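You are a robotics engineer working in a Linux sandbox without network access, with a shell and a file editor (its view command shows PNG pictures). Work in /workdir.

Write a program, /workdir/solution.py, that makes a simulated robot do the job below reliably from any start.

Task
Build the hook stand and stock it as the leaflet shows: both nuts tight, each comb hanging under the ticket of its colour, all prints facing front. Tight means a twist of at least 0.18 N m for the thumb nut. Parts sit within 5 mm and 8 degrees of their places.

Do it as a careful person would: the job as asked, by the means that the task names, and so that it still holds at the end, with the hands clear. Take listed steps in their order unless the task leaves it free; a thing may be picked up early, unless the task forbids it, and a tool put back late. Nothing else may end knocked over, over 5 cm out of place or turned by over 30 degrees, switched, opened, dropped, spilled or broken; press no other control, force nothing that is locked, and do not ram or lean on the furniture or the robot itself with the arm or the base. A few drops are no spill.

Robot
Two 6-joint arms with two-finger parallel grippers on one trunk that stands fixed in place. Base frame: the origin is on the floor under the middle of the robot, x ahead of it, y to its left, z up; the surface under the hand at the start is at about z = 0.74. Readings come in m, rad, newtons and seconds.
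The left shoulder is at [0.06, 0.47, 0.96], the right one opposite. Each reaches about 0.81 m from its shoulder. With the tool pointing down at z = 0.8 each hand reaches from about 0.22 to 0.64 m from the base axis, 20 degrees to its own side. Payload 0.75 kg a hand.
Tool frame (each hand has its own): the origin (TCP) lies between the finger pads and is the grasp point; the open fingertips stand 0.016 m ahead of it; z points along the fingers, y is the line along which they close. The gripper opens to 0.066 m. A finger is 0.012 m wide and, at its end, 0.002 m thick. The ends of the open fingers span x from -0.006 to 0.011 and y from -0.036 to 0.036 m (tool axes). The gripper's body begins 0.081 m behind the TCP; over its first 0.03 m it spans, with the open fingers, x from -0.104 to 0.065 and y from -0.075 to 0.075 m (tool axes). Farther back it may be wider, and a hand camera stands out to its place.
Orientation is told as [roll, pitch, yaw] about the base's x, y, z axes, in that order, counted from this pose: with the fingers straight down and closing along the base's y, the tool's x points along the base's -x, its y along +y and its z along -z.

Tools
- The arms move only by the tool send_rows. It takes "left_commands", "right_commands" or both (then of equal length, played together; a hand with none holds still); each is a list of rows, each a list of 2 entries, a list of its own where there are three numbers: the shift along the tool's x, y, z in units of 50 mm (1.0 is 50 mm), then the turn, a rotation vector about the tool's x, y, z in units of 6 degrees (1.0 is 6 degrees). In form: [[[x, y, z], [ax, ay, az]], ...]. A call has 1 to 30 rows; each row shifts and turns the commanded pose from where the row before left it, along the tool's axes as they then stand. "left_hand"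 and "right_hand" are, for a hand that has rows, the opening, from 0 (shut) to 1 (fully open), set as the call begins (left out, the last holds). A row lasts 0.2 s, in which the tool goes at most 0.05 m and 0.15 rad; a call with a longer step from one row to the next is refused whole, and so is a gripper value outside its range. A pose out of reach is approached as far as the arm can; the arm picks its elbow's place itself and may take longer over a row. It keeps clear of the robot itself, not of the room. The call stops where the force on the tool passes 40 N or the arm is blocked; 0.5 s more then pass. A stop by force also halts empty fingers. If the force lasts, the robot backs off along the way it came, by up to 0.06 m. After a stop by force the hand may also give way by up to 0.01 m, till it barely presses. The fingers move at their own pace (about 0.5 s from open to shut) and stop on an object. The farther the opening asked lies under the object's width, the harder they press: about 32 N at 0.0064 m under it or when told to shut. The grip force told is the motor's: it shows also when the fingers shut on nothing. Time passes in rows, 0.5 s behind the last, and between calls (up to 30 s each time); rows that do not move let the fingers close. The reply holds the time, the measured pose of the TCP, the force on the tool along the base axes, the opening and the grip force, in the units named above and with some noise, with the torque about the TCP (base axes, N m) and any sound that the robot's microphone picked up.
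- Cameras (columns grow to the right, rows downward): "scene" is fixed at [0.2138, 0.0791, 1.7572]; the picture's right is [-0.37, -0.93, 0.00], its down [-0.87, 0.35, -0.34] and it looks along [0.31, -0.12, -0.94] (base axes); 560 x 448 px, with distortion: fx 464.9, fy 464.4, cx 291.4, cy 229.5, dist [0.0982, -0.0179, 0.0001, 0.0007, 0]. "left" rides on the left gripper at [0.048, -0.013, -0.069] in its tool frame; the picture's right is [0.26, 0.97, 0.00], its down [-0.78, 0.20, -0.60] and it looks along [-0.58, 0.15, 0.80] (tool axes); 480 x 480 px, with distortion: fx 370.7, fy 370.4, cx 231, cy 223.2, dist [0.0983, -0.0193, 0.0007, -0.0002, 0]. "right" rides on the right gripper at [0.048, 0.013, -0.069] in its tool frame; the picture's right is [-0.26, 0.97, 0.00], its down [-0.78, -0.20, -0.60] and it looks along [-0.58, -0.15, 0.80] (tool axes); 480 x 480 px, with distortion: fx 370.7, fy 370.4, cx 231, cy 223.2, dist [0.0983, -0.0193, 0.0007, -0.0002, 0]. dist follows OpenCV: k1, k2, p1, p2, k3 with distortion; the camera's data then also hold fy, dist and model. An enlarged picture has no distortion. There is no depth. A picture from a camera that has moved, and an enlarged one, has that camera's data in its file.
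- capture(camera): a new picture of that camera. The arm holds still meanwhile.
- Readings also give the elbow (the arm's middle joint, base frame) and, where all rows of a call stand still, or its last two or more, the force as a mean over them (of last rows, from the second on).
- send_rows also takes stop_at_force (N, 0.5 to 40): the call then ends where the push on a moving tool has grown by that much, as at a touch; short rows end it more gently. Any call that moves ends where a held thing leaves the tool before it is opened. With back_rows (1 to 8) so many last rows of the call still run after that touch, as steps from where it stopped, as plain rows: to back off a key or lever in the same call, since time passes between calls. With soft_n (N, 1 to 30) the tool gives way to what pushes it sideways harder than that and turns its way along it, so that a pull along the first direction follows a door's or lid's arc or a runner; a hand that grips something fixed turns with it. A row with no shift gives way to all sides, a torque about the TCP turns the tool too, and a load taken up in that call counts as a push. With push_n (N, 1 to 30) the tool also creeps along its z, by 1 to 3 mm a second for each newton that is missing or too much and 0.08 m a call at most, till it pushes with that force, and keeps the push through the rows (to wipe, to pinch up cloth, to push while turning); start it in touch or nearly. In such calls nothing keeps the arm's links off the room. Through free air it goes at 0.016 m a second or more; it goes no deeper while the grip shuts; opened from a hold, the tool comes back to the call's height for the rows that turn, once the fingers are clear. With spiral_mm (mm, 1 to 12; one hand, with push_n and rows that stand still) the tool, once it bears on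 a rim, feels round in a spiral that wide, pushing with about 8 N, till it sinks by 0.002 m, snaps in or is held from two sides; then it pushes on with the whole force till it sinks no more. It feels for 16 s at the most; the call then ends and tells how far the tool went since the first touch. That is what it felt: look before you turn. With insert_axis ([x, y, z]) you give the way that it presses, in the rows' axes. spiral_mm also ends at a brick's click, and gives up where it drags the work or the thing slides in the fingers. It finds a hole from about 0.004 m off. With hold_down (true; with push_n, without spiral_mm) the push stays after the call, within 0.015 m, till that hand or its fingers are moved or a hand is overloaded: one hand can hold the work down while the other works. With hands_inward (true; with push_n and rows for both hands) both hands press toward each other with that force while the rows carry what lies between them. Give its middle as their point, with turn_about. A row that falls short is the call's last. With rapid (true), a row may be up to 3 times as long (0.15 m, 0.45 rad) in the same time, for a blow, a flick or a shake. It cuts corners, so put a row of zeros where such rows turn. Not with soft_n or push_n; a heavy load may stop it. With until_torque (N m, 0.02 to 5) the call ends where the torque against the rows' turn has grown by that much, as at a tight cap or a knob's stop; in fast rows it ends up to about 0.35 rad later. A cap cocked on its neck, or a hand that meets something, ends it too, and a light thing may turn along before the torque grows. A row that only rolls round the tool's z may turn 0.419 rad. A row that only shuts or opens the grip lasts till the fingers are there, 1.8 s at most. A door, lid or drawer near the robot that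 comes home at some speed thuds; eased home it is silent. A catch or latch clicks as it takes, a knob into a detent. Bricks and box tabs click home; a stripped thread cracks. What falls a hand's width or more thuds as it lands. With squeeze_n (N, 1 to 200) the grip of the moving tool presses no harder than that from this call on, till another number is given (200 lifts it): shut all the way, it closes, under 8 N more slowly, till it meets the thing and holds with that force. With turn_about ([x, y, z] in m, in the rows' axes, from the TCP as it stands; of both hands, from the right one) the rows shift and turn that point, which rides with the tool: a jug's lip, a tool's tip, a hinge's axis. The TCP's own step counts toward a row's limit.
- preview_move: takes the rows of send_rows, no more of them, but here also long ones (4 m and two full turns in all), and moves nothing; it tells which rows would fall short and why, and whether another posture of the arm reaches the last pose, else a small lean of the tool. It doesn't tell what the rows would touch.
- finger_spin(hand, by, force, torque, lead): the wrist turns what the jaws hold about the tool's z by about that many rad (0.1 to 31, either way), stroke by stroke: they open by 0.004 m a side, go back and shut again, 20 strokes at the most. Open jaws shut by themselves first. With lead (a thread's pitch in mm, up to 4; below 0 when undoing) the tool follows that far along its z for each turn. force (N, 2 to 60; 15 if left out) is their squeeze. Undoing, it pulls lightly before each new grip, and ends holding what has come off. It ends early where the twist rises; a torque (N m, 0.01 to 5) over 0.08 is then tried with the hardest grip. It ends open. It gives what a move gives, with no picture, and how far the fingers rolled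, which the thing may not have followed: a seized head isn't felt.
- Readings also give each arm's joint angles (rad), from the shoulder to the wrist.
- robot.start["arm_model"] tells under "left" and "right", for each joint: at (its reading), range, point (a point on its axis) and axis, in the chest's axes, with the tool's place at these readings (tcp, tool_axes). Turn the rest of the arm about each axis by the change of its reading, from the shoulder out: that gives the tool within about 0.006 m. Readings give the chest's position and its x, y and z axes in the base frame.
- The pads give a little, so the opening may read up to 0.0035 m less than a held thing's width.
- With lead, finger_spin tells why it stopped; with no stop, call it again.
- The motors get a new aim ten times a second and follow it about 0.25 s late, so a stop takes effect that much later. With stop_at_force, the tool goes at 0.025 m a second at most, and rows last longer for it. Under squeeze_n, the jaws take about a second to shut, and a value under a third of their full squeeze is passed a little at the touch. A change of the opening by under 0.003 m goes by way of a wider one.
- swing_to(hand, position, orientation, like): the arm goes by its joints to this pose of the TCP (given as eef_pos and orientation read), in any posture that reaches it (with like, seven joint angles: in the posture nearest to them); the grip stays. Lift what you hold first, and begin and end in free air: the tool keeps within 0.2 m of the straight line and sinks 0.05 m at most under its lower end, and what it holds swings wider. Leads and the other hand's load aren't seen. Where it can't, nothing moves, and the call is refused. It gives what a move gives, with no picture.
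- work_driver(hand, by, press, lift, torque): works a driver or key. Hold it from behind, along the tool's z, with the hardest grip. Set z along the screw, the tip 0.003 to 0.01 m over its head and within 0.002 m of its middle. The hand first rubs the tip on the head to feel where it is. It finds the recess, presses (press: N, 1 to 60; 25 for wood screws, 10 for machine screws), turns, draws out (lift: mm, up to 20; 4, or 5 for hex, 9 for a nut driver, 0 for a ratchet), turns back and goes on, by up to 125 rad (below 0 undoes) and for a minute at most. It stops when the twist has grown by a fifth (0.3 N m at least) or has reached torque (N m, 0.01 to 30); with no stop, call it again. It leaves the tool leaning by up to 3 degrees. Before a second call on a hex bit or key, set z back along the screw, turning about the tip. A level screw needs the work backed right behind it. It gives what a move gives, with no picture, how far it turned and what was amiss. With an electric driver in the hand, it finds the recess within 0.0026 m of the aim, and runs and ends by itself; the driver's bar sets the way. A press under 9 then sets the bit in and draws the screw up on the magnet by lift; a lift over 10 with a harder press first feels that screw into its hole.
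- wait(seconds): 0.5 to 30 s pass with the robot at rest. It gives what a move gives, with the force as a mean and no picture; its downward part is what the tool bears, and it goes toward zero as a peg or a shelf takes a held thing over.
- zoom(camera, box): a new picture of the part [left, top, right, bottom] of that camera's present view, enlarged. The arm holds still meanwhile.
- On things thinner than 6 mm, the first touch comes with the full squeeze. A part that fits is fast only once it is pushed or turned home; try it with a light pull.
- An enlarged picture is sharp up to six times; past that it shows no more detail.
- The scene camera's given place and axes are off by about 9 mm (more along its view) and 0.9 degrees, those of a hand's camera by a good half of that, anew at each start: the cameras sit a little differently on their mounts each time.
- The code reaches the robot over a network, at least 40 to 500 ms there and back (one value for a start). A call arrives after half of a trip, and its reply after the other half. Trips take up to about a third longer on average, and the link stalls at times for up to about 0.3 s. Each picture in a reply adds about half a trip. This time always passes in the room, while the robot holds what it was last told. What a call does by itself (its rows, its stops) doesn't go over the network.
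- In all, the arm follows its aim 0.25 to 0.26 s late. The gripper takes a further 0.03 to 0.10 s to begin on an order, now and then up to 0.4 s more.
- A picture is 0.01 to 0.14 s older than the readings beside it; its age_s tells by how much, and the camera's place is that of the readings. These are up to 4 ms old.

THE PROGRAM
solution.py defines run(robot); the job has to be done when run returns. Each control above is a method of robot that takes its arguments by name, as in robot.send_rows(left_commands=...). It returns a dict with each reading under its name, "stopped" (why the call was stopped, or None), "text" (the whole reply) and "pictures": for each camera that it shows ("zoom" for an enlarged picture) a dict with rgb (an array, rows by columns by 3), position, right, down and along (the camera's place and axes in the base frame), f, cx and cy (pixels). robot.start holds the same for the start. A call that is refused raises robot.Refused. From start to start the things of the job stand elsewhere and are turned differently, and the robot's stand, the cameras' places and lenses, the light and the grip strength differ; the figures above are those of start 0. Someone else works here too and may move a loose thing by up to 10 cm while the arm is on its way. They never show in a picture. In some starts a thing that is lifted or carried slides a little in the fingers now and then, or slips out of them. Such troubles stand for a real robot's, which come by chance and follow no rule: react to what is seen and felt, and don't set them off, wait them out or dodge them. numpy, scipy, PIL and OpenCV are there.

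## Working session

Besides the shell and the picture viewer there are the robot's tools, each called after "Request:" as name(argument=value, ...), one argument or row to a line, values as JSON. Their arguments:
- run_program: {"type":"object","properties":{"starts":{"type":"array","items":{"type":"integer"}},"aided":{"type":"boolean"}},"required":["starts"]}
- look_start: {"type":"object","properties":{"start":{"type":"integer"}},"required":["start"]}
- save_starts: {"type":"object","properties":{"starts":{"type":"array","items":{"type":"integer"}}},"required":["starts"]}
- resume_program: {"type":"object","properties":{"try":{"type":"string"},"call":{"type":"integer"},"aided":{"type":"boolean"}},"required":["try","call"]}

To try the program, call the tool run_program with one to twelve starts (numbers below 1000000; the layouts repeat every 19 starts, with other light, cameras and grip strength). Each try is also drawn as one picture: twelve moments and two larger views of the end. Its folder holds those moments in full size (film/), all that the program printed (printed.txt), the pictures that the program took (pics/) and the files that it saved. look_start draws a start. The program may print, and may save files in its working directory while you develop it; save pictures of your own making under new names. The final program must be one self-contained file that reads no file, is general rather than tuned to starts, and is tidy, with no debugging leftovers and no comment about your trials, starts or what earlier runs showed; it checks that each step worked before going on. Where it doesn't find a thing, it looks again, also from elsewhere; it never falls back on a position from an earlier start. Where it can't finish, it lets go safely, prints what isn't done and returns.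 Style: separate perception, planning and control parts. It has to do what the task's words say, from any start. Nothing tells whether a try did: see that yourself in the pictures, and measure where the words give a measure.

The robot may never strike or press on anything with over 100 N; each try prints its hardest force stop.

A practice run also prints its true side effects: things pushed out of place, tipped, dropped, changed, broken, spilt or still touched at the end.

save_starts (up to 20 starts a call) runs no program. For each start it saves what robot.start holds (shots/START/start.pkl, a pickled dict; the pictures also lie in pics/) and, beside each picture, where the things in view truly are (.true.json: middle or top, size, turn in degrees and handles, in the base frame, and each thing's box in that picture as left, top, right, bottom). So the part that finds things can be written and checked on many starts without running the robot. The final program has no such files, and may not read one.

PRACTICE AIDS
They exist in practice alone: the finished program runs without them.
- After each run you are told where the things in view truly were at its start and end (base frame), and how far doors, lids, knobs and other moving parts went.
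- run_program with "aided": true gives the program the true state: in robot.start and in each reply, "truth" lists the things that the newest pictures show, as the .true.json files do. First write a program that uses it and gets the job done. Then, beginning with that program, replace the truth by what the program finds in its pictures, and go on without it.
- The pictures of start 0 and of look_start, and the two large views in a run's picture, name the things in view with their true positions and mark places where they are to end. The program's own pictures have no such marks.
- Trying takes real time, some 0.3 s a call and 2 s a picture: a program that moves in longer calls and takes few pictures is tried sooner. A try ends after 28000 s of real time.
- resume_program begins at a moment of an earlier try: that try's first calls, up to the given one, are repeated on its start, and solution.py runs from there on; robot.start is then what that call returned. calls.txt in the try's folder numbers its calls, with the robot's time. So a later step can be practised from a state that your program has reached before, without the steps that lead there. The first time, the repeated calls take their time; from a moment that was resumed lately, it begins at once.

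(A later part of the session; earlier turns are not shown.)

```bash
cd /workdir; sed -n 1,420p src/g_skills.py
```

```text
# ======================================================================================
# Control: taking parts and putting them in
# ======================================================================================

class Hands:
    """Carries out the planner's moves, looking before and after each touch."""
    STROKE, TWIST = 2.7, 0.28

    def __init__(self, world, arms, eyes, planner):
        self.world, self.arms, self.eyes, self.planner = world, arms, eyes, planner

    def go(self, arm, goal, width=None, first=True):
        """Takes an arm to a posture. The other arm makes way if it has to; a tight way is the last resort."""
        planner, widest, other = self.planner, max(arm.width, width or 0), self.planner.other(arm)
        idle = first and not other.held and not other.opening and not self.parked(other)
        crowded = idle and planner.posture(arm, goal, widest).clearance(Blocks.of(other.body), 30 * MM) < 25 * MM
        path = None if crowded else planner.path(arm, goal, widest, 20 * MM)
        if path is None and idle:
            self.go(other, planner.parking(other), first=False)
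            path = planner.path(arm, goal, widest, 20 * MM)
        path = path or planner.path(arm, goal, widest, 8 * MM) or planner.path(arm, goal, widest, 0.0)
        if path is None:
            raise Trouble(f"there is no free way for the {arm.side} arm")
        for joints in path:
            arm.follow([joints], 0.7 if arm.held else 1.0, width)

    def travel(self, arm, T, width=None):
        self.go(arm, arm.calibration.joints_for(T), width)

    def parked(self, arm):
        return np.abs(arm.joints - self.planner.parking(arm)).max() < 0.1

    def park(self, arms):
        for arm in arms:
            if not self.parked(arm):
                self.go(arm, self.planner.parking(arm))

    def approach(self, arm, part, grasp, opening):
        """Brings the open fingers round a part."""
        planned = part.world
        self.travel(arm, planned @ grasp @ back(STANDOFF), max(LOOK_WIDTH, opening))
        for distances in ((24 * MM, 14 * MM), (8 * MM, 3 * MM, 0.0)):
            views = [self.eyes.capture(arm)]
            if not part.place.depth:
                views += self.eyes.zooms(None, [apply(part.world @ grasp, PINCH)], 0.2)
            if not (self.eyes.sight(views, part) or arm.opening or self.eyes.colours_place(views, part)):
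                raise Missing(part)
            shift, turn = gap_between(planned @ grasp, part.world @ grasp)
            if shift > 10 * MM or turn > 12 * DEG:
                raise Moved(f"the {part.name} lies otherwise than thought")
            if not arm.opening:
                arm.opening = opening
                arm.follow(arm.line(part.world @ grasp @ back(STANDOFF - 8 * MM)), 0.5, opening)
            arm.creep(part.world @ grasp @ back(distance) for distance in distances)
        for _ in range(2):
            if np.linalg.norm(apply(arm.hand.world, PINCH) - apply(part.world @ grasp, PINCH)) > 1.8 * MM:
                arm.step_to(part.world @ grasp)

    def grip(self, move):
        arm, part = move.arm, move.part
        self.approach(arm, part, move.grasp, move.openings[0])
        arm.shut()
        if not self.has_hold(move) or arm.width > move.width + 3.5 * MM:
            raise Trouble(f"the fingers did not close on the {part.name} as they should")

    @staticmethod
    def has_hold(move):
        return move.arm.width > max(move.width - 5 * MM, 0.6 * MM)

    def slide(self, moves, way):
        """Draws the base through these poses; the hands aim ahead of it by as much as it takes to move it."""
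        base = self.world.base
        for move in moves:
            self.grip(move)
        holds = {move.arm: inv(base.world) @ move.arm.hand.world for move in moves}
        ahead, limit = np.zeros(6), doubt((35, 35, 0), (0, 0, 10)).sizes
        for T in [*way[1:], *[way[-1]] * 4]:
            free = steer({arm: twisted(T, ahead) @ hold for arm, hold in holds.items()})
            self.world.lay(base, self.held_base(holds))
            error = twist_between(base.world, T)
            if not free or np.linalg.norm(error[:3]) > 35 * MM or self.near(base.world, way[-1], 0.4):
                break
            ahead = np.clip(ahead + 0.6 * error, -limit, limit)
        steer({arm: arm.hand.world for arm in holds})
        for move in moves:
            self.withdraw(move.arm)

    @staticmethod
    def near(T, goal, scale=1.0):
        shift, turn = gap_between(T, goal)
        return shift < 12 * MM * scale and turn < 3 * DEG * scale

    @staticmethod
    def held_base(holds):
        """The level pose of the base that agrees best with the hands that hold it."""
        own = np.array([hold[:3, 3] + side * Y for hold in holds.values() for side in (-0.01, 0.01)])
        seen = np.array([apply(arm.hand.world @ inv(hold), points)
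                         for (arm, hold), points in zip(holds.items(), own.reshape(-1, 2, 3))]).reshape(-1, 3)
        own, seen = (points[:, :2] @ [1, 1j] for points in (own, seen))
        turn = np.angle(np.vdot(own - own.mean(), seen - seen.mean()))
        origin = seen.mean() - own.mean() * np.exp(1j * turn)
        return pose((origin.real, origin.imag, TABLE_HEIGHT), about_z(turn))

    def pick(self, move):
        arm, part = move.arm, move.part
        self.grip(move)
        arm.dock = move.source.turned(part.local)
        self.take_hold(arm, part, move.grasp)
        self.undock(move)

    def undock(self, move):
        """Draws a held part out along the way of its place; off a wire it goes in short steps."""
        arm, part, place, hand = move.arm, move.part, move.arm.dock, move.arm.hand.world
        now = max(place.progress(part), 0)
        if place.play > 1:
            self.glide(arm, part, place, [*np.arange(now + 3.4 * MM, place.depth + 8 * MM, 8 * MM), place.length])
        else:
            lifts = [shifted(hand, place.offset(s) - place.offset(now)) for s in place.marks[place.marks > now]]
            arm.follow(arm.line(*lifts), 0.25)
        if not self.has_hold(move):
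            raise Missing(part)
        arm.dock = arm.opening = None

    @staticmethod
    def take_hold(arm, part, grasp):
        """Notes that a part is held: the pads have centred it and turned it square to themselves."""
        part.attach(arm.hand)
        part.place, part.seated, arm.held = None, False, part
        error = twist_between(pose(PINCH), part.local @ grasp @ pose(PINCH)) * [1, 0, 1, 0, 1, 0]
        part.local = twisted(pose(PINCH), error) @ inv(grasp @ pose(PINCH))

    @staticmethod
    def withdraw(arm):
        opening, arm.opening = arm.opening, None
        arm.set_width(opening)
        arm.follow(arm.line(arm.hand.world @ back(STANDOFF)), 0.35)

    def watch(self, arm, part, place, wide):
        """Measures a held part against a place with all three cameras."""
        eyes, watcher = self.eyes, self.planner.other(arm)
        tips = (apply(part.world, part.tips) + apply(place.pose(place.depth), part.tips)) / 2
        views = eyes.zooms(None, tips, eyes.FIELD) + eyes.zooms(watcher, tips, eyes.FIELD)
        views += [eyes.capture(watcher)] if wide else []
        views += [eyes.capture(arm)]
        if not eyes.sight(views, part, None if place.parent is self.world.table else place.parent):
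            raise Missing(part)

    @staticmethod
    def offsets(part, place):
        """How far each tip of a held part lies beside the way."""
        return apply(part.world, part.tips) - apply(place.pose(place.progress(part)), part.tips)

    def glide(self, arm, part, place, distances):
        """Steps along the way; a small error is only partly taken out, lest the sticky joints hunt."""
        point = apply(part.local, part.tips.mean(0))
        lean = min(0.5 * DEG, 0.5 * MM / (np.ptp(part.tips, axis=0).max() / 2 + 1e-6))

        def aim(distance):
            error = self.offsets(part, place).mean(0)
            return shifted(place.pose(distance), 0.2 * error * (np.linalg.norm(error) < 1.5 * MM)) @ inv(part.local)

        arm.creep(map(aim, distances), point, lean)

    def line_up(self, arm, part, place):
        """Brings a held part to just before the mouth of a place."""
        for attempt in range(4):
            steps = place.depth + np.array([30, 20, 13, 8.5, 5.5, 3.5]) * MM
            self.glide(arm, part, place, steps[steps < place.progress(part) - MM])
            if not attempt:
                self.watch(arm, part, place, False)
            for left in (3, 2, 1, 0):
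                error, distance = np.linalg.norm(self.offsets(part, place), axis=1).max(), place.progress(part)
                if error < (0.8 + 0.25 * attempt) * MM * place.play:
                    return
                if left and distance > place.depth + 0.8 * MM:
                    self.glide(arm, part, place, [max(distance - MM, place.depth + 0.3 * MM)])
            self.glide(arm, part, place, [place.depth + 14 * MM])
        raise Trouble(f"the {part.name} could not be lined up")

    def push_home(self, arm, part, place):
        """Goes on along the way till the part is home or stuck, and eases off; gives the distance that is left."""
        stalls, lag = 0, arm.lag
        for _ in range(30):
            before = place.progress(part)
            inside = place.depth - before
            step = 3 * MM * (1 + stalls) if inside < 5 * MM or stalls else np.clip(before - MM, 3 * MM, 9 * MM)
            if place.play > 1:
                self.glide(arm, part, place, [max(before - step, 2.4 * MM)])
            elif inside < 1.5 * MM:
                self.glide(arm, part, place, [before - step])
            else:
                arm.step_to(shifted(arm.hand.world, place.offset(before - step) - place.offset(before)))
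            after = place.progress(part)
            if place.play > 1 and after < 4.4 * MM and np.linalg.norm(self.offsets(part, place)) < 1.6 * MM:
                return 0.0
            stalls = stalls + 1 if before - after < MM else 0
            lag = lag if stalls else arm.lag
            if stalls >= (1 if after < 1.5 * MM else 2 if part.kind == "nut" else 3) or after < -1.5 * MM:
                break
        if stalls:
            arm.ease(lag)
        return place.progress(part)

    def probe(self, arm, nut, place):
        """A nut has hardly any lead-in, so it is tried with light touches farther and farther round the stud."""
        for k in range(1, 8):
            aside = place.turned(shifted(place.seat, about_z(2.4 * k) @ X * 0.75 * MM * k ** 0.5))
            self.glide(arm, nut, aside, place.depth + np.array([5, 3.5, 2.5]) * MM)
            if self.push_home(arm, nut, aside) < place.depth - 2 * MM:
                return True
        return False

    def insert(self, arm, part, place):
        watcher, tried = self.planner.other(arm), None
        enough = place.depth - 2 * MM if part.kind == "nut" else 3 * MM * max(place.play - 0.5, 1)
        for attempt in range(4):
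            if attempt % 2 == 0:
                lookout = self.planner.lookout(watcher, part, place, tried)
                if lookout is not None:
                    self.travel(watcher, lookout, watcher.FULL_WIDTH)
                tried = watcher.hand.world
            self.watch(arm, part, place, True)
            if np.abs(self.offsets(part, place)).max() > 8 * MM:
                self.glide(arm, part, place, [place.length])
                self.watch(arm, part, place, True)
            self.line_up(arm, part, place)
            if self.push_home(arm, part, place) < enough or (part.kind == "nut" and self.probe(arm, part, place)):
                return
            self.watch(arm, part, place, False)
            if place.progress(part) < enough:
                return
            self.glide(arm, part, place, np.arange(place.progress(part), place.depth + 14 * MM, 7 * MM)[1:])
        raise Trouble(f"the {part.name} does not go in")

    def set_down(self, arm, part, place):
        views = [self.eyes.capture(arm)] + self.eyes.close_up(part)
        if not self.eyes.sight(views, part):
            raise Missing(part)
        self.glide(arm, part, place, [12 * MM, 6 * MM])
        self.push_home(arm, part, place)

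    def start_thread(self, arm, nut, place):
        self.park([self.planner.other(arm)])
        arm.roll(self.STROKE, 0.25, until_torque=0.15)
        self.world.put(nut, place, place.pose(place.progress(nut)))
        arm.held = arm.dock = None

    def regrip(self, move, angle, squeeze):
        """Opens the fingers round a nut, turns the wrist back to an angle and shuts them on the stud's axis."""
        arm, nut = move.arm, move.part
        arm.set_width(arm.opening)
        arm.roll(angle)
        aim = nut.world @ at(yaw=wrap(yaw_of(arm.hand.world @ inv(move.grasp)) - yaw_of(nut.world)) / DEG) @ move.grasp
        for _ in range(2):
            if np.linalg.norm((aim - arm.hand.world)[:3, 3] * [1, 1, 0.6]) > 1.8 * MM:
                arm.step_to(aim, PINCH * UP, 1.5 * DEG)
        arm.shut(squeeze)
        if arm.width < move.width - 6 * MM:
            raise Missing(nut)

    def tighten(self, move, least_turns):
        """Spins a nut down with light, long strokes of the wrist, and pulls it tight with a slow one."""
        arm, nut, spun = move.arm, move.part, 0.0
        for _ in range(14):
            self.regrip(move, -self.STROKE, 12)
            binds = arm.roll(self.STROKE, 0.3, until_torque=0.1)
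            turns = (arm.joints[5] + self.STROKE) / (2 * np.pi)
            spun += turns
            nut.world = nut.place.pose(max(nut.place.progress(nut) - turns * PITCH * MM, MM))
            if binds:
                self.regrip(move, np.clip(arm.joints[5], -2.0, 1.2), 200)
                if arm.roll(arm.command[5] + 1.1, 0.04, until_torque=self.TWIST):
                    break
        else:
            raise Trouble("the nut does not get tight")
        if spun < least_turns:
            raise Trouble("the nut binds before it is down")
        nut.world, nut.seated = nut.place.pose(), True
        self.withdraw(arm)

    @staticmethod
    def right(arm, sign, hand, attempt):
        """Pushes a sign that leans in its slot upright with the front finger, a little farther at each attempt.

        The hand leans over more as it goes, so that its body comes no nearer to the combs.
        If one end rests on the slot's end, the sign is first drawn toward its lower end with a light grip.
        """
        slot, slope = sign.place.pose(), sign.world[2, 1]
        tip = PINCH + np.array([0, -np.sign(hand[:3, 1] @ slot[:3, 0]) * arm.opening / 2, 5 * MM])
        goal = apply(slot, np.array([3 * attempt * MM, apply(inv(slot) @ hand, tip)[1], 28 * MM]))
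        twist = np.concatenate([goal - apply(hand, tip), -10 * DEG * slot[:3, 1]])
        way = [twisted(hand @ pose(tip), twist * share) @ pose(-tip) for share in (0.3, 0.6, 0.85, 1.0)]
        if attempt:
            arm.creep(way[0] @ back(distance * MM) for distance in (30, 18, 8, 0))
        if attempt and abs(slope) > 1.5 * DEG:
            arm.set_width(3 * MM)
            arm.creep(shifted(way[0], -np.sign(slope) * slot[:3, 1] * distance * MM) for distance in (2, 4, 6))
        arm.set_width(arm.opening)
        arm.creep(way)

    def release(self, arm):
        """Lets a held part go in the place where it is docked; one that went in aslant is nudged till it drops."""
        part, place, held_at, hand, opening = arm.held, arm.dock, arm.held.world, arm.hand.world, arm.opening
        if place.depth:
            self.world.put(part, place.rest or place)
        else:
            self.world.lay(part, shifted(place.pose(), self.offsets(part, place).mean(0)))
        arm.held = arm.dock = None
        for attempt in range(3 if place.rest else 1):
            if place.rest:
                arm.opening = opening
                self.right(arm, part, hand, attempt)
            self.withdraw(arm)
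            if self.check(arm, part, held_at):
                break

    def check(self, arm, part, held_at):
        """Looks at a part that was just let go, and tells whether it sits well."""
        eyes, points = self.eyes, apply(part.world, np.vstack([part.shape.middle, part.tips]))
        views = eyes.zooms(None, points, eyes.FIELD) + [eyes.capture(arm)]
        views += eyes.zooms(self.planner.other(arm), points, eyes.FIELD) if part.place.depth else []
        if not eyes.sight(views, part, or_at=held_at):
            raise Missing(part)
        part.seated = part.place.holds(part)
        return part.seated

    def deliver(self, move):
        arm, part, place = move.arm, move.part, move.place
        self.travel(arm, place.pose(place.length) @ inv(part.local))
        arm.dock, arm.opening = place, move.openings[1]
        if not place.depth:
            self.set_down(arm, part, place)
        else:
            self.insert(arm, part, place)
        if part.kind == "nut" and place.depth:
            self.start_thread(arm, part, place)
            self.tighten(move, 0.7 * THREAD_TURNS)
        else:
            self.release(arm)

    def carry(self, move):
        """Takes a part to a place. A nut that is on its stud already is eased by a stroke and screwed down again."""
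        arm, part = move.arm, move.part
        if part.kind == "nut" and part.place.depth:
            self.approach(arm, part, move.grasp, move.openings[0])
            self.regrip(move, self.STROKE, 200)
            arm.roll(-self.STROKE, 0.15)
            self.tighten(move, 0.0)
        else:
            self.pick(move)
            self.deliver(move)

    def disengage(self, move):
        """After a mishap, gets the hands clear of the places; a part that is caught in one is left there."""
        for arm in self.arms:
            part = arm.held
            if part and not self.has_hold(move):
                self.world.lose(part)
                arm.held = arm.dock = None
                arm.opening = arm.opening and min(arm.width + 8 * MM, arm.opening)
            elif part and arm.dock and arm.dock.progress(part) < max(arm.dock.depth - 3 * MM, 3 * MM):
                self.release(arm)
            elif part and arm.dock:
                self.undock(move)
            if not arm.held and arm.opening:
                self.withdraw(arm)
```

```bash
cd /workdir; cat src/h_job.py; cat /tmp/w/s1.py; cat dev/hooks.py
```

```text
# ======================================================================================
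# The job
# ======================================================================================

class Job:
    """Goes through the leaflet's steps. After a mishap it frees the hands, looks round and carries on from there."""
    MOST_STEPS, MOST_MISHAPS_IN_A_ROW, MOST_LOADED_SLIDES, MOST_TIDYINGS = 130, 9, 4, 6

    def __init__(self, robot):
        self.world, self.arms = World(), [Arm(robot, side) for side in ("left", "right")]
        self.eyes = Eyes(robot, self.world, self.arms)
        self.planner = Planner(self.world, self.arms, self.eyes)
        self.hands = Hands(self.world, self.arms, self.eyes, self.planner)
        self.mishaps = Trouble, robot.Refused
        self.move, self.doubted, self.in_a_row = None, set(), 0
        self.surveyed, self.uncalibrated, self.looked, self.inspected = False, list(self.arms), False, False
        self.loaded_slides = self.tidyings = 0

    def survey(self):
        world, eyes = self.world, self.eyes
        for arm in self.arms:
            arm.follow([self.planner.parking(arm)], width=arm.FULL_WIDTH)
        views = eyes.find_kit()
        eyes.check_holders(views)
        for part in world.parts:
            if not part.parent and eyes.locate(views, part) < eyes.SURE:
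                self.doubted.add(part)
        self.surveyed = True

    def calibrate(self, arm):
        looks = []
        for T in self.planner.inspections(arm):
            self.hands.travel(arm, T, arm.FULL_WIDTH)
            looks.append((self.eyes.capture(arm), arm.joints))
        seen = self.eyes.calibrate(arm, looks)
        self.hands.park([arm])
        if not seen:
            raise Trouble(f"the {arm.side} hand's camera does not see the kit")
        self.uncalibrated.remove(arm)

    def follow_base(self):
        """Finds where the base stands now; the arms make way for the scene camera only as far as they must."""
        free = [arm for arm in self.arms if not arm.held]
        for arms, least in (([], self.eyes.SURE), (free, self.eyes.SURE), (self.arms, self.eyes.SEEN)):
            self.hands.park(arms)
            if self.eyes.follow_base(least):
                return
        raise Missing(self.world.base)

    def look_round(self):
        """Checks the base, the loose parts and the doubted ones with the hands away, and looks for what is lost."""
        world, eyes = self.world, self.eyes
        if world.base.parent:
            self.follow_base()
        self.hands.park(self.arms)
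        if world.base in self.doubted and not world.load(world.base):
            world.lose(world.base)
        views, unsure = eyes.overview(), []
        for part in world.known():
            if not part.place.depth and part is not world.base and eyes.absent(eyes.close_up(part), part):
                world.lose(part)
            elif part.place.depth and part in self.doubted and not part.tight:
                unsure += [part] * (eyes.absent(views, part) or (world.on_stand(part) and not part.seated))
        self.review(unsure)
        lost = [part for part in world.parts if not part.parent]
        for part in lost:
            if eyes.locate(views, part) < eyes.SURE:
                self.look_closer(part)
                views = eyes.overview()
        self.review([part for part in lost if world.on_stand(part)])
        self.doubted, self.looked = set(), True

    def review(self, parts):
        """Looks with all cameras at how parts sit in their places, and at what they carry.

        A part that is not seen there is lost, unless what rests on it is still in place.
        """
        world, eyes, lookers, views = self.world, self.eyes, [], []
        parts = set(parts)
        for part in world.parts:
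            parts.update(world.burden(part) if part in parts else ())
        parts = [part for part in world.parts if part in parts and not part.tight]
        if not parts:
            return
        points = [apply(part.world, part.shape.middle) for part in parts]
        for arm in self.arms:
            if (T := self.planner.vantage(arm, parts)) is not None:
                self.hands.travel(arm, T, arm.FULL_WIDTH)
                lookers.append(arm)
        for arm in lookers:
            views += [eyes.capture(arm)] + eyes.zooms(arm, points, 0.2)
        views += eyes.zooms(None, points, 0.2)
        seen = eyes.measure(views, parts[::-1]).seen
        for part in parts[::-1]:
            if world.burden(part):
                part.seated = True
            elif seen[part] < eyes.SEEN and not eyes.sight(views, part):
                world.lose(part)
            else:
                part.seated = part.place.holds(part, 1.25 if part.seated else 1.0)
        self.hands.park(self.arms)

    def look_closer(self, part):
        """Looks for a part with the hands' cameras: first where it may have been glimpsed, then all over."""
        world, eyes = self.world, self.eyes
        glimpse = part.parent and part.place.turned(part.local)
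        for arm, point in self.planner.rounds(glimpse and apply(part.world, part.shape.middle)):
            T = self.planner.overlook(arm, point)
            if T is not None:
                self.hands.travel(arm, T, arm.FULL_WIDTH)
                view = eyes.capture(arm)
                world.lose(part)
                eyes.measure([view])
                if eyes.search([view], part) > eyes.SURE:
                    break
                world.lose(part)
        if glimpse and not part.parent:
            world.put(part, glimpse)
        self.hands.park(self.arms)

    def base_astray(self):
        """Whether the base has to be slid; once it carries parts, only if it is far off, and not over and over."""
        base, goal = self.world.base, self.planner.base_goal()
        if not self.world.load(base):
            return not self.hands.near(base.world, goal)
        return not self.hands.near(base.world, goal, 3.0) and self.loaded_slides < self.MOST_LOADED_SLIDES

    def move_base(self):
        world, planner, eyes = self.world, self.planner, self.eyes
        if not self.looked:
            return self.look_round()
        self.loaded_slides += bool(world.load(world.base))
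        if move := planner.clearing(planner.base_way()):
            return self.carry(move)
        moves, way = planner.slide(planner.base_way())
        self.move = moves[0]
        self.hands.slide(moves, way)
        views = eyes.zooms(None, [world.base.world[:3, 3]], 0.45) + [eyes.capture(move.arm) for move in moves]
        if eyes.measure(views, [world.base], 3.0).seen[world.base] < eyes.SEEN:
            raise Missing(world.base)

    def carry(self, move):
        self.move = move
        self.hands.carry(move)
        self.looked = self.inspected = False

    def open_places(self):
        """The leaflet's places that are not yet properly filled, in order, each with the parts that may fill it."""
        world = self.world
        for kind in world.STEPS[1:]:
            places = world.targets(kind)[::-1 if kind in ("upright", "ticket") else 1]
            homes = [place and world.home(place, kind) for place in places]
            for i, place in enumerate(places):
                if not homes[i]:
                    sitting = [place and world.sitting(place, kind) for place in places]
                    taken = sitting if kind == "nut" else homes[:i]
                    parts = [part for part in world.of_kind(kind) if part not in taken]
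                    parts = [sitting[i]] if sitting[i] else parts
                    yield kind, place, {part: 1.5 * (part in homes) for part in parts
                                        if part.parent and place and part.colour == place.colour}

    def fill(self, kind, place, parts):
        moves = [move._replace(cost=move.cost + extra) for part, extra in parts.items()
                 if (move := self.planner.route(part, [place]))]
        if not moves:
            self.doubted.update(parts)
            raise Trouble(f"no {kind} can be brought to its place")
        self.carry(min(moves, key=lambda move: move.cost))

    def inspect(self):
        """Looks the finished stand over; what no longer sits well has to be done again."""
        self.follow_base()
        self.hands.park(self.arms)
        self.review([part for part in self.world.parts if part.kind in ("hook", "sign")])
        self.inspected = True

    def advance(self):
        """Does the next thing that is to be done; tells whether there was one."""
        world = self.world
        self.hands.disengage(self.move)
        if not self.surveyed:
            self.survey()
        elif self.uncalibrated:
            self.calibrate(self.uncalibrated[0])
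        elif self.move and self.move.arm.held:
            self.follow_base()
            self.move = self.planner.unloading(self.move, self.in_a_row < 2)
            self.hands.deliver(self.move)
        elif self.doubted:
            self.look_round()
        elif not world.base.parent:
            raise Missing(world.base)
        elif opening := next(self.open_places(), None):
            if not world.load(world.base) and self.tidyings < self.MOST_TIDYINGS and (move := self.planner.tidying()):
                self.tidyings += 1
                self.carry(move)
            elif self.base_astray():
                self.move_base()
            else:
                self.fill(*opening)
            self.in_a_row = 0
        elif not self.inspected:
            self.inspect()
        else:
            return False
        return True

    def note(self, mishap):
        print(f"Mishap: {mishap}.")
        self.in_a_row += 1
        if not isinstance(mishap, Moved):
            self.doubted.update([self.world.base, getattr(mishap, "part", self.world.base)])
            if self.move:
                self.doubted.update(link for link in [self.move.part, *self.move.place.parent.chain()]
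                                    if link in self.world.parts)
                self.planner.failed.append(self.move)

    def work(self):
        for _ in range(self.MOST_STEPS):
            try:
                if not self.advance():
                    return
            except self.mishaps as mishap:
                self.note(mishap)
                if self.in_a_row > self.MOST_MISHAPS_IN_A_ROW:
                    return

    def leave(self):
        """Puts down what is still held, takes the hands away and tells what is not done."""
        steps = [lambda: self.hands.disengage(self.move)]
        if self.move and self.move.arm.held:
            steps.append(lambda: self.move.arm.held and self.hands.deliver(self.planner.unloading(self.move, False)))
        for step in steps + [lambda arm=arm: self.hands.park([arm]) for arm in self.arms]:
            try:
                step()
            except self.mishaps as mishap:
                print(f"Mishap: {mishap}.")
        missing = [kind for kind, _, _ in self.open_places()]
        print("Not in place: " + ", ".join(missing) + "." if missing else "The stand is built and stocked.")


def run(robot):
    job = Job(robot)
    try:
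        job.work()
    finally:
        job.leave()
import sys,re,time; sys.path.insert(0,'/workdir/dev')
from look import *
for run,n in (('046_start28',42),('046_start28',43),('045_start137',138),('046_start137',42)):
  for sure in (0.55,0.9):
    job,views,focus,scale=load_look(run,n); p=focus[0]; job.eyes.SURE=sure
    g['say']=lambda *a:0
    job.eyes.sight(views,p,or_at=job.move.place.pose())
    print(run,n,sure,twist_between(p.place.seat,p.local)*U, round(job.eyes.measure(views,[p]).seen[p],2))


# ---------------------------------------------------------------- development only
import pickle, time, io, os, traceback
np.set_printoptions(precision=1, suppress=True, linewidth=220)
U = np.array([1e3, 1e3, 1e3, 57.3, 57.3, 57.3])
DEV = dict(calls=0, looks=0, truth={}, t=0.0, t0=time.time(), job=None, save=True)


class _P(pickle.Pickler):
    def persistent_id(self, o):
        if isinstance(o, type) and globals().get(o.__name__) is o and o.__module__ == Frame.__module__: return ("class", o.__name__)
        if isinstance(o, Shape):
            for k, v in SHAPES.items():
                if v is o: return ("shape", k)
        if isinstance(o, Spy): return ("robot", 0)
        if o is DEV["job"].mishaps: return ("dict", 1)
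        if isinstance(o, np.ndarray) and o.ndim == 3 and o.shape[0] > 300 and o.shape[1] > 300 and o.dtype == np.float32:
            return ("image", DEV.setdefault("images", {}).get(id(o)))
        if o is DEV["job"].planner.grasp_sets: return ("dict", 0)


def dump(name, what):
    with open(name, "wb") as f: _P(f).dump(what)


def undump(name, robot=None):
    class _U(pickle.Unpickler):
        def persistent_load(self, p):
            k, v = p
            if k == "image" and name.startswith("/tmp/dry"): return None
            if k == "image":
                import glob
                files = sorted((f for f in glob.glob(os.path.dirname(name) + "/pics/*.png") if "/000_" not in f), key=lambda f: int(os.path.basename(f).split("_")[0]))
                first = min(int(m.split("_")[0]) for m in [os.path.basename(f) for f in files]) if files else 0
                calls = open(os.path.dirname(name) + "/calls.txt").read().splitlines() if os.path.exists(os.path.dirname(name) + "/calls.txt") else []
                import re
                log = open(os.path.dirname(name) + "/log.txt").read(); c0 = int(re.match(r"\[(\d+)", log).group(1))
                if c0 > 10 and any(l.split()[0] == str(c0) and l.split()[-1] in ("zoom", "capture") for l in calls): files = files[1:]
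                f = v and int(v.split("_")[0]) < len(files) and files[int(v.split("_")[0])]
                if not f or not os.path.exists(f): return None
                return cv2.GaussianBlur(cv2.imread(f)[..., ::-1].astype(np.float32), (0, 0), 0.8)
            return {"class": lambda: globals()[v], "shape": lambda: SHAPES[v], "robot": lambda: robot, "dict": dict}[k]()
    r = _U(open(name, "rb")).load()
    for a in (r[0] if isinstance(r, tuple) else r).arms:
        if "lead" in a.__dict__: del a.__dict__["lead"]; a.sense, a.lag_variance = np.zeros(6), 1e-4
    return r


class Spy:
    Refused = None
    def __init__(self, robot):
        self.robot, self.start, self.Refused = robot, robot.start, robot.Refused
        self.note(robot.start)
    def note(self, r):
        DEV["t"] = r.get("time_s", DEV["t"])
        if r.get("truth"):
            DEV["truth"] = r["truth"]; things = r["truth"]["things"] if isinstance(r["truth"], dict) else r["truth"]
            old = DEV.setdefault("old", [])
            for t in things:
                if "centre" not in t: continue
                same = [o for o in old if o["name"] == t["name"]]
                d = [np.linalg.norm(np.subtract(o["centre"], t["centre"])) for o in same]
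                if d and min(d) < 0.0016: continue
                if d and min(d) < 0.02: old.remove(same[int(np.argmin(d))])
                if DEV["calls"] > DEV.get("first", 0): say("  truth", t["name"], np.array(t["centre"]) * 1e3, t.get("yaw"), t.get("tilt"), f"moved {min(d) * 1e3:.0f}" if d else "")
                old.append(t)
    def __getattr__(self, name):
        def call(**kw):
            r = getattr(self.robot, name)(**kw)
            DEV["calls"] += 1; self.note(r)
            if r.get("pictures"):
                DEV["pics"] = DEV.get("pics", -1) + 1
                DEV["last_pic"] = f"{DEV['pics']:03d}_{next(iter(r['pictures']))}.png"
            if r.get("stopped") and "torque grew" not in r["stopped"]: say("STOPPED", name, r["stopped"])
            for line in r["text"].splitlines():
                if "sound" in line.lower() or "heard" in line.lower() or "microphone" in line.lower(): say("SOUND", line)
            if name in ("finger_spin",) or "push_n" in kw: say(name, {k: v for k, v in kw.items() if "commands" not in k}, "|".join(l for l in r["text"].splitlines() if not l.startswith(("left_", "right_", "chest", "time_s"))))
            return r
        return call


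def say(*a):
    print(f"[{DEV['calls']} {DEV['t']:.0f}s {time.time() - DEV['t0']:.0f}r]", *a, flush=True)


def wrap_(cls, name):
    def deco(f):
        old = getattr(cls, name)
        setattr(cls, name, lambda self, *a, **k: f(old, self, *a, **k))
    return deco


def brief(T): return np.r_[T[:3, 3] * 1e3, yaw_of(T) / DEG, tilt_of(T) / DEG]


@wrap_(Eyes, "take")
def _(old, self, arm, reply):
    v = old(self, arm, reply); v.name = DEV.get("last_pic"); DEV.setdefault("images", {})[id(v.image)] = v.name
    return v


@wrap_(Eyes, "measure")
def _(old, self, views, focus=(), scale=1.0):
    DEV["looks"] += 1; n = DEV["looks"]; t = time.process_time()
    if DEV["save"]: dump(f"look{n:03d}.pkl", (DEV["job"], views, focus, scale))
    frames = [a.hand for a in self.arms] + [p for p in dict.fromkeys([*focus, self.world.base]) if p.parent]
    before = [f.local for f in frames]
    fit = old(self, views, focus, scale); DEV["fit"] = fit
    moves = [f"{f.name} {twist_between(b, f.local) * U}" for f, b in zip(frames, before) if np.abs(b - f.local).max() > 2e-4]
    say(f" look{n} x{scale}", " ".join(f"{getattr(v, 'name', '')[:-4]}:{fit.support(view=v):.2f}/{fit.count(view=v)}" for v in views),
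        "|", " ".join(f"{p.name}:{fit.seen[p]:.2f}/{fit.count(p)}" for p in focus), "|", "; ".join(moves), f"{time.process_time() - t:.1f}s")
    return fit


@wrap_(Eyes, "search")
def _(old, self, views, part, *a):
    t = time.process_time(); DEV["looks"] += 1
    if DEV["save"]: dump(f"look{DEV['looks']:03d}.pkl", (DEV["job"], views, part, None))
    r = old(self, views, part, *a); say(f" search{DEV['looks']}", part.name, round(r, 2), r and brief(part.world), f"{time.process_time() - t:.1f}s"); return r


@wrap_(Hands, "carry")
def _(old, self, m):
    H, P = m.part.world @ m.grasp, m.place.pose() @ m.grasp
    say("CARRY", m.part.name, m.arm.side, f"cost {m.cost:.2f} width {m.width * 1e3:.0f} open {np.array(m.openings) * 1e3} from", brief(m.part.world), "to", brief(m.place.pose()),
        "depth", round(m.place.depth * 1e3), "z", H[:3, 2] * 10, P[:3, 2] * 10, "xz", H[2, 0].round(1), f"strain {m.arm.strain(H):.2f} {m.arm.strain(P):.2f}")
    old(self, m)
    say(" done; misfit", np.array(m.place.misfit(m.part)) * [1e3, 57.3], m.part.seated)


@wrap_(Arm, "step_to")
def _(old, self, T, point=PINCH, *a):
    r = old(self, T, point, *a); p = self.held; place = DEV.get("place")
    extra = f"s {place.progress(p) * 1e3:.1f} off {Hands.offsets(p, place).ravel() * 1e3}" if p and place and p.kind != "base" else ""
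    say("   step err", (apply(self.hand.world, point) - apply(T, point)) * 1e3, f"{gap_between(T, self.hand.world)[1] / DEG:.1f}d", "lag", self.lag * 1e3, "F", np.array(self.reply[self.side + "_ft_force"]), extra)
    return r


@wrap_(Arm, "roll")
def _(old, self, goal, *a, **k):
    j = self.joints[5]; r = old(self, goal, *a, **k); say(f"  roll {j:.2f} -> {self.joints[5]:.2f} of {goal:.2f}", k, r, self.reply[self.side + "_wrist_torque"][2]); return r


@wrap_(Arm, "set_width")
def _(old, self, w, **k):
    old(self, w, **k); say(f"  width {w * 1e3:.1f} -> {self.width * 1e3:.1f} force {self.reply[self.side + '_gripper_force']}")


for _n in ("insert", "set_down"):
    @wrap_(Hands, _n)
    def _(old, self, arm, part, place):
        DEV["place"] = place; return old(self, arm, part, place)


@wrap_(Hands, "watch")
def _(old, self, arm, part, place, *a):
    old(self, arm, part, place, *a)
    say(f"  watch: s {place.progress(part) * 1e3:.1f} off", self.offsets(part, place).ravel() * 1e3, f"turn {place.misfit(part)[1] / DEG:.1f}", "spread", DEV["fit"].spread(part, place.parent, part.tips[0]) * U * 10)


for _n in ("path", "lookout", "route"):
    @wrap_(Planner, _n)
    def _(old, self, *a, _n=_n, **k):
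        t = time.process_time(); r = old(self, *a, **k); t = time.process_time() - t
        if _n == "path": say("  path", a[0].side, r and len(r), a[3], f"{t:.1f}s")
        if _n == "lookout": say("  lookout", r is not None and (r @ a[0].camera.local)[:3, 3] * 1e3 - a[2].pose()[:3, 3] * 1e3, f"{t:.1f}s")
        if _n == "route": say(" route", a[0].name, r and round(r.cost, 2), f"{t:.1f}s")
        return r


def checkpoint(tag=""):
    dump(f"state{DEV['calls']:04d}.pkl", DEV["job"]); say("CHECKPOINT", DEV["calls"], tag)


def begin(robot, state=None):
    spy = Spy(robot)
    if state:
        DEV["job"] = job = undump(state, spy); DEV["calls"] = DEV["first"] = int(state[-8:-4])
        if not hasattr(job, "surveyed"):
            job.__dict__.update(move=None, doubted=set(), in_a_row=0, surveyed=True, uncalibrated=[], inspected=False)
            job.planner.failed = []
            for a in job.arms: a.dock = a.opening = None
            for p in job.world.parts: p.seated = bool(p.place and p.place.depth and p.parent is not job.world.table)
        job.mishaps = Trouble, robot.Refused
        job.__dict__.setdefault("looked", True); job.__dict__.setdefault("loaded_slides", 0); job.__dict__.setdefault("tidyings", 0)
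    else:
        DEV["job"] = job = Job(spy)
    return job


@wrap_(Job, "note")
def _(old, self, m):
    say("TROUBLE", repr(m), [f"{f.name}:{f.lineno}" for f in traceback.extract_tb(m.__traceback__) if f.name not in ("_", "<lambda>")][-4:])
    DEV["troubles"] = DEV.get("troubles", 0) + 1
    old(self, m)
    if DEV["troubles"] > DEV.get("most", 99) or self.in_a_row >= DEV.get("row", 99): raise Halt()


class Halt(Exception): pass


@wrap_(Eyes, "absent")
def _(old, self, views, part):
    r = old(self, views, part)
    if r: say("  absent", part.name)
    return r


_steer = steer
def steer(aims):
    r = _steer(aims)
    say("   steer", *[f"{a.side[0]} off {twist_between(a.hand.world, T)[[0, 1, 2, 5]] * U[[0, 1, 2, 5]]} F {np.array(a.reply[a.side + '_ft_force'])} w {a.width * 1e3:.0f}" for a, T in aims.items()])
    return r


@wrap_(Hands, "slide")
def _(old, self, moves, way):
    say("SLIDE", brief(way[0]), "to", brief(way[-1]), [(m.arm.side, np.round(apply(m.grasp, PINCH) * 1e3).tolist(), m.grasp[:3, 2].round(1).tolist()) for m in moves])
    old(self, moves, way); say(" slid to", brief(self.world.base.world))


_print = print
def print(*a, **k):
    with open("log.txt", "a") as f: _print(*a, file=f)
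    if not str(a[0]).startswith(("[", "Mishap")) or any(w in str(a[1:2]) for w in LOUD): _print(*a, **k)
LOUD = ("SOUND", "TROUBLE")


def verdict(job):
    """true places on the stand, from zooms (aided runs)"""
    w, e, seen, base = job.world, job.eyes, [], None
    if not w.base.parent: return
    for y in (150, 102, 34, -34, -102, -150):
        for z in (170, 30):
            DEV["truth"] = None; n, DEV["first"] = DEV.get("first", 0), 1e9
            e.zooms(None, [apply(w.base.world, np.array([20 if z > 50 else -50, y, z]) * MM)], 0.1) if z > 50 or y == 34 else 0; DEV["first"] = n
            t = DEV["truth"] or []
            for t in t["things"] if isinstance(t, dict) else t:
                if "centre" in t and not any(o["name"] == t["name"] and np.linalg.norm(np.subtract(o["centre"], t["centre"])) < 0.006 for o in seen): seen.append(t)
    base = next((t for t in seen if t["name"] == "hook stand base"), None)
    if not base: return
    R, rows = about_z(-(base["yaw"] + 90) * DEG), {}
    for t in seen:
        p = R @ (np.subtract(t["centre"], base["centre"]) * 1e3) + [0, 0, 22]
        if t is not base: rows.setdefault(t["name"].split()[-1], []).append((-p[1], f"{t['name'][0] if t['name'].split()[-1] in ('comb', 'ticket') else ''}{p[0]:.0f},{p[1]:.0f},{p[2]:.0f} y{(t['yaw'] - base['yaw'] + 90) % 360 - 90:.0f} t{t['tilt']}"))
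    print("TRUE base", base["centre"], base["yaw"], " | ".join(k + ": " + "; ".join(r for _, r in sorted(v)) for k, v in rows.items()))
```

```bash
cd /workdir; sed -n 1,300p src/e_plan.py
```

```text
# ======================================================================================
# Planning: grasps, routes for the parts, paths for the arms, places to watch from
# ======================================================================================

STANDOFF, LOOK_WIDTH = 45 * MM, 56 * MM

Grasps = namedtuple("Grasps", "poses widths costs")
# A part goes from a source to a place: the hand's pose on the part, and how wide the jaws open at either end.
Move = namedtuple("Move", "cost part arm grasp width place openings source", defaults=[None])


def back(distance):
    return pose((0, 0, -distance))


class Blocks:
    """Shapes at their places as six-sided blocks, each with the room that it wants round it."""

    def __init__(self, items):
        self.corners = np.concatenate([apply(T, shape.hulls) for shape, T, _ in items])
        self.normals = np.concatenate([shape.hull_normals @ T[:3, :3].T for shape, T, _ in items])
        self.room = np.concatenate([np.full(len(shape.hulls), room * MM) for shape, _, room in items])
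        self.low, self.high = self.corners.min(1), self.corners.max(1)

    @classmethod
    def of(cls, frames):
        return cls([(frame.shape, frame.world, 0) for frame in frames])

    def clearance(self, other, far=12 * MM):
        """The least gap to other blocks beyond the room wanted, or far if it is more than that."""
        room = self.room[:, None] + other.room
        rough = np.maximum(self.low[:, None] - other.high, other.low - self.high[:, None]).max(2)
        i, j = np.nonzero(rough - room < far)
        if not len(i):
            return far
        own, their = self.normals[i], other.normals[j]
        skew = unit(cross(own[:, :3, None], their[:, None, :3]).reshape(-1, 9, 3) + 1e-9)
        axes = np.concatenate([own, their, skew], 1).transpose(0, 2, 1)
        own, their = self.corners[i] @ axes, other.corners[j] @ axes
        gaps = np.maximum(own.min(1) - their.max(1), their.min(1) - own.max(1)).max(1)
        return min(far, (np.maximum(gaps, rough[i, j]) - room[i, j]).min())


def cheapest_way(picking, placing, tolls, ends, waits):
    """The cost and the legs (picks, place, hold) of the cheapest way from the first place to an end.

    The costs of picking and placing are given for each place and hold. With waits, the first move leads to no end.
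    """
    left = np.where(ends, 0, np.inf)
    for _ in range(2 - waits):
        left = np.where(ends, 0, tolls + (picking + (placing + left[:, None]).min(0)).min(1))
    onward, stop, legs = placing + left[:, None], 0, []
    ahead = np.where((ends & waits)[:, None], np.inf, onward)
    cost = (picking[0] + ahead.min(0)).min()
    while cost < np.inf and not ends[stop]:
        hold = (picking[stop] + ahead.min(0)).argmin()
        legs.append((1, stop, hold))
        stop, ahead = ahead[:, hold].argmin(), onward
        legs.append((0, stop, hold))
    return cost, legs


class Planner:
    """Chooses how things are to be done; it moves nothing."""
    RELAY_COST, CONTENT, MOST_CHECKS = 2.5, 4.5, 1200

    def __init__(self, world, arms, eyes):
        self.world, self.arms, self.eyes = world, arms, eyes
        self.grasp_sets, self.reserved, self.failed = {}, [], []

    def other(self, arm):
        return self.arms[1 - self.arms.index(arm)]

    def obstacles(self, *without, also=()):
        world = self.world
        things = [thing for thing in world.things() if set(without).isdisjoint(thing.chain())]
        held = [arm.held for arm in self.arms if arm.hand not in also]
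        return Blocks.of([thing for thing in things if thing not in held] + world.bounds + list(also))

    @staticmethod
    def gripper(arm, T, width, room=(6.0, 1.5)):
        fingers = [(finger.shape, T @ pose((0, sign * width / 2, 0)), room[1])
                   for finger, sign in zip(arm.fingers, (1, -1))]
        return [(arm.hand.shape, T, room[0])] + fingers

    def body(self, arm, T, width, room=(6.0, 1.5)):
        limbs = arm.links.chain(arm.calibration.true_joints(T))
        root = arm.calibration.mounts()[0]
        return self.gripper(arm, T, width, room) + [(limb.shape, root @ P, 15) for limb, P in zip(arm.limbs, limbs)]

    def grasps(self, part):
        """All poses of a hand on a part in which it touches the part with the fingertips alone."""
        if part.kind not in self.grasp_sets:
            found, blocks = [], Blocks([(part.shape, np.eye(4), 0)])
            pinch = PINCH * (UP if part.kind == "nut" else 1)
            for site, flip, angle in itertools.product(KINDS[part.kind].sites, (1, -1), range(0, 360, 10)):
                across, along = site.axis * flip, rot(site.axis * angle * DEG) @ unit(site.axis * site.axis[2] - UP)
                rotation = np.column_stack([np.cross(across, along), across, along])
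                T, width = pose(np.multiply(site.point, MM) - rotation @ pinch, rotation), site.width * MM
                trials = [(0, width + 2 * MM)] + [(d * MM, width + 10 * MM) for d in (0, 15, 30)]
                if all(Blocks(self.gripper(self.arms[0], T @ back(d), w, (5.0, 0.3))).clearance(blocks, MM) > 0
                       for d, w in trials):
                    found.append((T, width, site.cost))
            self.grasp_sets[part.kind] = Grasps(*map(np.array, zip(*found)))
        return self.grasp_sets[part.kind]

    def misgivings(self, arm, part):
        """For each grasp, its own cost and what the failures of grasps like it add."""
        grasps = self.grasps(part)
        costs = grasps.costs.copy()
        for move in self.failed:
            if move.part is part and move.arm is arm:
                costs += 1.2 * (np.abs(grasps.poses - move.grasp).max((1, 2)) < 0.2)
        return costs

    def efforts(self, arm, part, place, grasps=None):
        """For each grasp, how awkward it is to hold the part at a place; infinite where the arm cannot."""
        grasps, seat = self.grasps(part).poses if grasps is None else grasps, place.pose()
        hands = seat @ grasps
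        strain = arm.strain(np.stack([hands, hands @ back(STANDOFF), place.pose(place.length) @ grasps])).max(0)
        tilt = np.arccos(np.clip(-hands[:, 2, 2], -1, 1))
        lever = apply(seat, part.shape.balance) - hands[:, :3, 3] - hands[:, :3, :3] @ PINCH
        torque = np.abs((cross(lever, UP) * hands[:, :3, 1]).sum(1)) * KINDS[part.kind].weight / (30 * MM)
        lowest = (hands[:, 2, :3] @ arm.hand.shape.hulls.reshape(-1, 3).T).min(1) + hands[:, 2, 3]
        allowed = (strain < 1) & (tilt < 1.6) & (lowest > TABLE_HEIGHT + 6 * MM)
        if part.kind == "nut" and place.depth:
            allowed &= (grasps[:, 2, 2] < -0.99) & (arm.calibration.true_joints(hands)[:, 5] < 0)
        return np.where(allowed, 2.5 * strain ** 2 + 0.4 * tilt ** 2 + torque, np.inf)

    def room(self, arm, part, place, grasp, width, obstacles, picking):
        """What the nearness of other things costs at one end of a move, and the best opening there."""
        hand = place.pose() @ grasp
        marks = np.union1d(place.marks[1:], [place.length / 2])
        least = min(Blocks(self.body(arm, place.pose(s) @ grasp, width)).clearance(obstacles) for s in marks)
        if picking:
            looking = Blocks(self.body(arm, hand @ back(STANDOFF), max(LOOK_WIDTH, width + 10 * MM), (10.0, 5.0)))
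            least = min(least, looking.clearance(obstacles))
        options = [(np.inf, 0.0)]
        for extra, cost in ((18 * MM, 0.0), (10 * MM, 0.25)) if least > 0 else ():
            opening = min(width + extra, arm.FULL_WIDTH)
            gap = min(least, *(Blocks(self.body(arm, hand @ back(d * MM), opening)).clearance(obstacles)
                               for d in (0, 12, 28, 45)))
            if gap > 0:
                options.append((cost + 1.5 * (1 - gap / (12 * MM)) ** 2, opening))
        return min(options)

    def toll(self, part, relay, *surroundings):
        """What it costs to let a part wait in a place; a loose spot costs more, above all a cramped one."""
        if relay.depth:
            return self.RELAY_COST
        above = Blocks([(SHAPES["head room"], pose(relay.pose()[:3, 3]), 0)])
        return self.RELAY_COST + KINDS[part.kind].weight + 0.9 * any(above.clearance(near, MM) < 0 for near in surroundings)

    def journey(self, part, source, relays, goals, obstacles, later=None):
        """The first move on a part's easiest way to a goal, by up to two relays; or None.

        With later obstacles, the part is to wait at its first relay and to go on among those.
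        The room for the hand is guessed at first, and is worked out only along the way that seems best.
        """
        grasps, waits, later = self.grasps(part), later is not None, later or obstacles
        places = [source] + [place.turned(place.seat @ turn) for place in relays + goals for turn in part.turns]
        ends = np.arange(len(places)) > len(relays) * len(part.turns)
        tolls = np.repeat([self.toll(part, relay, obstacles, later) for relay in relays], len(part.turns))
        tolls = np.concatenate([[np.inf], tolls, np.zeros(ends.sum())])
        holds = list(itertools.product(self.arms, range(len(grasps.poses))))
        own = np.concatenate([self.misgivings(arm, part) for arm in self.arms])
        efforts = np.array([np.concatenate([self.efforts(arm, part, place) for arm in self.arms]) for place in places])
        rooms, openings = np.full((2, *efforts.shape), np.nan), {}
        for check in range(self.MOST_CHECKS):
            placing, picking = efforts + np.where(np.isnan(rooms), 0.15 + 0.002 * check, rooms)
            cost, legs = cheapest_way(picking + own, placing, tolls, ends, waits)
            if cost == np.inf:
                return None
            leg = next((leg for leg in [legs[0], legs[-1], *legs] if leg not in openings), None)
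            if leg is None:
                arm, k = holds[legs[0][2]]
                return Move(cost, part, arm, grasps.poses[k], grasps.widths[k], places[legs[1][1]],
                            (openings[legs[0]], openings[legs[1]]), source)
            picks, stop, (arm, k) = *leg[:2], holds[leg[2]]
            near = later if stop and (picks or ends[stop]) else obstacles
            rooms[leg], openings[leg] = self.room(arm, part, places[stop], grasps.poses[k], grasps.widths[k], near, picks)
            tolls[stop] += 0.05 * (rooms[leg] == np.inf and not ends[stop])
        return None

    def source(self, part, obstacles):
        """The place that a part must be taken from, or None if it carries something or cannot be got free.

        A loose part that lies under something is drawn out sideways first; one that is jammed is not forced.
        """
        def gaps(place):
            return np.array([Blocks([(part.shape, place.pose(s), 0)]).clearance(obstacles, MM)
                             for s in np.arange(place.length, place.depth + 5 * MM, -6 * MM)])

        source = part.place.turned(part.local)
        if self.world.load(part):
            return None
        if gaps(source).min() > -MM:
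            return source
        if not source.depth and Blocks.of([part]).clearance(obstacles, MM) < -3 * MM:
            return None
        for length in (25, 45, 70, 95) * (not source.depth):
            shifts = [about_z(bearing * DEG) @ [length, 0, 2] for bearing in range(0, 360, 30)]
            ways = [Place(source.parent, source.seat, 0, [shift, shift + 20 * UP]) for shift in shifts]
            best = max(ways, key=lambda way: gaps(way).sum())
            if gaps(best)[:5].min() > 0 and np.all(np.diff(np.minimum(gaps(best), 0)) < MM):
                return best
        return None

    def route(self, part, targets):
        """The first move on the best way of a part to one of these places, by way of others if need be; or None."""
        obstacles = self.obstacles(part)
        source = self.source(part, obstacles)
        move = source and self.journey(part, source, [], targets, obstacles)
        if source and not (move and move.cost < self.CONTENT):
            move = self.journey(part, source, self.relays(part, targets, obstacles), targets, obstacles) or move
        return move

    def relays(self, part, targets, obstacles):
        """The places, other than these targets, in which a part can wait."""
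        places = [place for place in self.world.vacancies(part.kind) if part.kind != "nut"
                  and all(gap_between(place.pose(), target.pose())[0] > 0.01 for target in targets)
                  and (place.parent is not self.world.table or part.kind == "hook")]
        return places + (self.spots(part, obstacles) if part.kind not in FLAT else [])

    def tidying(self):
        """The next move that takes a hook that lies about back to its rail, if there is one."""
        rail = [place for place in self.world.vacancies("hook") if place.parent is self.world.table]
        moves = (self.route(hook, rail) for hook in self.world.of_kind("hook") if hook.parent and not hook.place.depth)
        return next(filter(None, moves), None)

    def unloading(self, move, again):
        """Where a part that is still held after a mishap goes: to its place again, to wait, or just down."""
        part, arm = move.part, move.arm
        obstacles, grasp = self.obstacles(part), inv(part.local)
        holders = [place for place in self.world.vacancies(part.kind) if place.parent is self.world.table]
        for places in ([move.place] * again, self.relays(part, [move.place], obstacles), holders, self.spots(part, obstacles)):
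            places = [place.turned(place.seat @ turn) for place in places for turn in part.turns]
            efforts = np.array([self.efforts(arm, part, place, grasp[None])[0] for place in places])
            for k in np.argsort(efforts)[:min(30, np.isfinite(efforts).sum())]:
                cost, opening = self.room(arm, part, places[k], grasp, move.width, obstacles, False)
                if cost < np.inf:
                    return move._replace(grasp=grasp, place=places[k], openings=(opening, opening))
        raise Trouble(f"there is no place to put the {part.name} down")

    def spots(self, part, obstacles):
        """Free places on the table and the mats where a part can be set down."""
        world, found = self.world, []
        lies = [T for T in part.lies if tilt_of(T) < (0.01 if part.kind != "hook" else 1.6)]
        lies = lies if part.kind not in FLAT else [np.eye(4)]
        yaws, step = {"bar": ((0, 90), 35), "hook": (range(0, 360, 45), 60)}.get(part.kind, ((0,), 45))
        across = [*range(-5, 470, step), *range(-5 - step, -440, -step), -458, 470]
        along = [*range(-136, 130, step), *(-125, -114) * (part.kind == "nut")]
        for x, y, yaw, lie in itertools.product(along, across, yaws, lies):
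            T = world.table.world @ at(x, y, 0, yaw) @ lie
            corners = apply(T, part.shape.bounds)
            middle = corners.mean(0)
            corners += unit(corners - middle) * 10 * MM
            grounds = [world.ground(corner) for corner in corners]
            kit = apply(inv(world.table.world), corners) / MM
            if np.ptp(grounds) < MM and kit[:, 0].min() > TABLE_FRONT and kit[:, 1].min() > TABLE_END:
                T = shifted(T, UP * (grounds[0] - TABLE_HEIGHT))
                blocks = Blocks([(part.shape, shifted(T, UP * 21 * MM), 14)])
                if all(blocks.clearance(others, MM) > 0 for others in [obstacles, *self.reserved]):
                    found.append(world.spot(T))
        return found

    def stow(self, part, stand, onward, gone=()):
        """The move to a spot that is not reserved, or None. When its turn comes, the part can be taken up there;
        with onward, it can go straight to its place on this stand."""
        world, obstacles = self.world, self.obstacles(part, *gone)
        built = [done for done in stand.parts if world.STEPS.index(done.kind) < world.STEPS.index(part.kind)]
        source, later = self.source(part, obstacles), self.obstacles(part, world.base, *gone, also=built)
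        spots = self.spots(part, obstacles) if source else []
        further_left = sum(other.world[1, 3] > part.world[1, 3] for other in world.of_kind(part.kind))
        goals = [stand.targets(part.kind)[further_left]] if onward else spots
        return self.journey(part, source, spots, goals, obstacles, later) if spots else None

    def clearing(self, way):
        """The next move that puts a loose part out of the base's way, if any; the long bar has first choice of a spot."""
        world = self.world
        swept, stand = Blocks([(world.base.shape, T, 10) for T in way]), world.finished(way[-1])
        loose = [part for part in world.known() if part is not world.base and not part.place.depth]
        bars, small = ([part for part in loose if (part.kind == "bar") == long] for long in (True, False))

        def in_the_way(part):
            return any(Blocks.of([part]).clearance(zone, MM) <= 0 for zone in self.reserved)

        self.reserved = [swept]
        foreseen = [self.stow(bar, stand, True, small) or self.stow(bar, stand, False, small)
                    for bar in filter(in_the_way, bars)]
        kept, stuck = [Blocks([(move.part.shape, move.place.pose(), 20)]) for move in foreseen if move], []
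        for onward, part in itertools.product((True, False), small + bars):
            self.reserved = [swept] + kept * (part in small)
            if in_the_way(part):
                if move := self.stow(part, stand, onward):
                    return move
                stuck.append(part)
        self.reserved = [swept]
```

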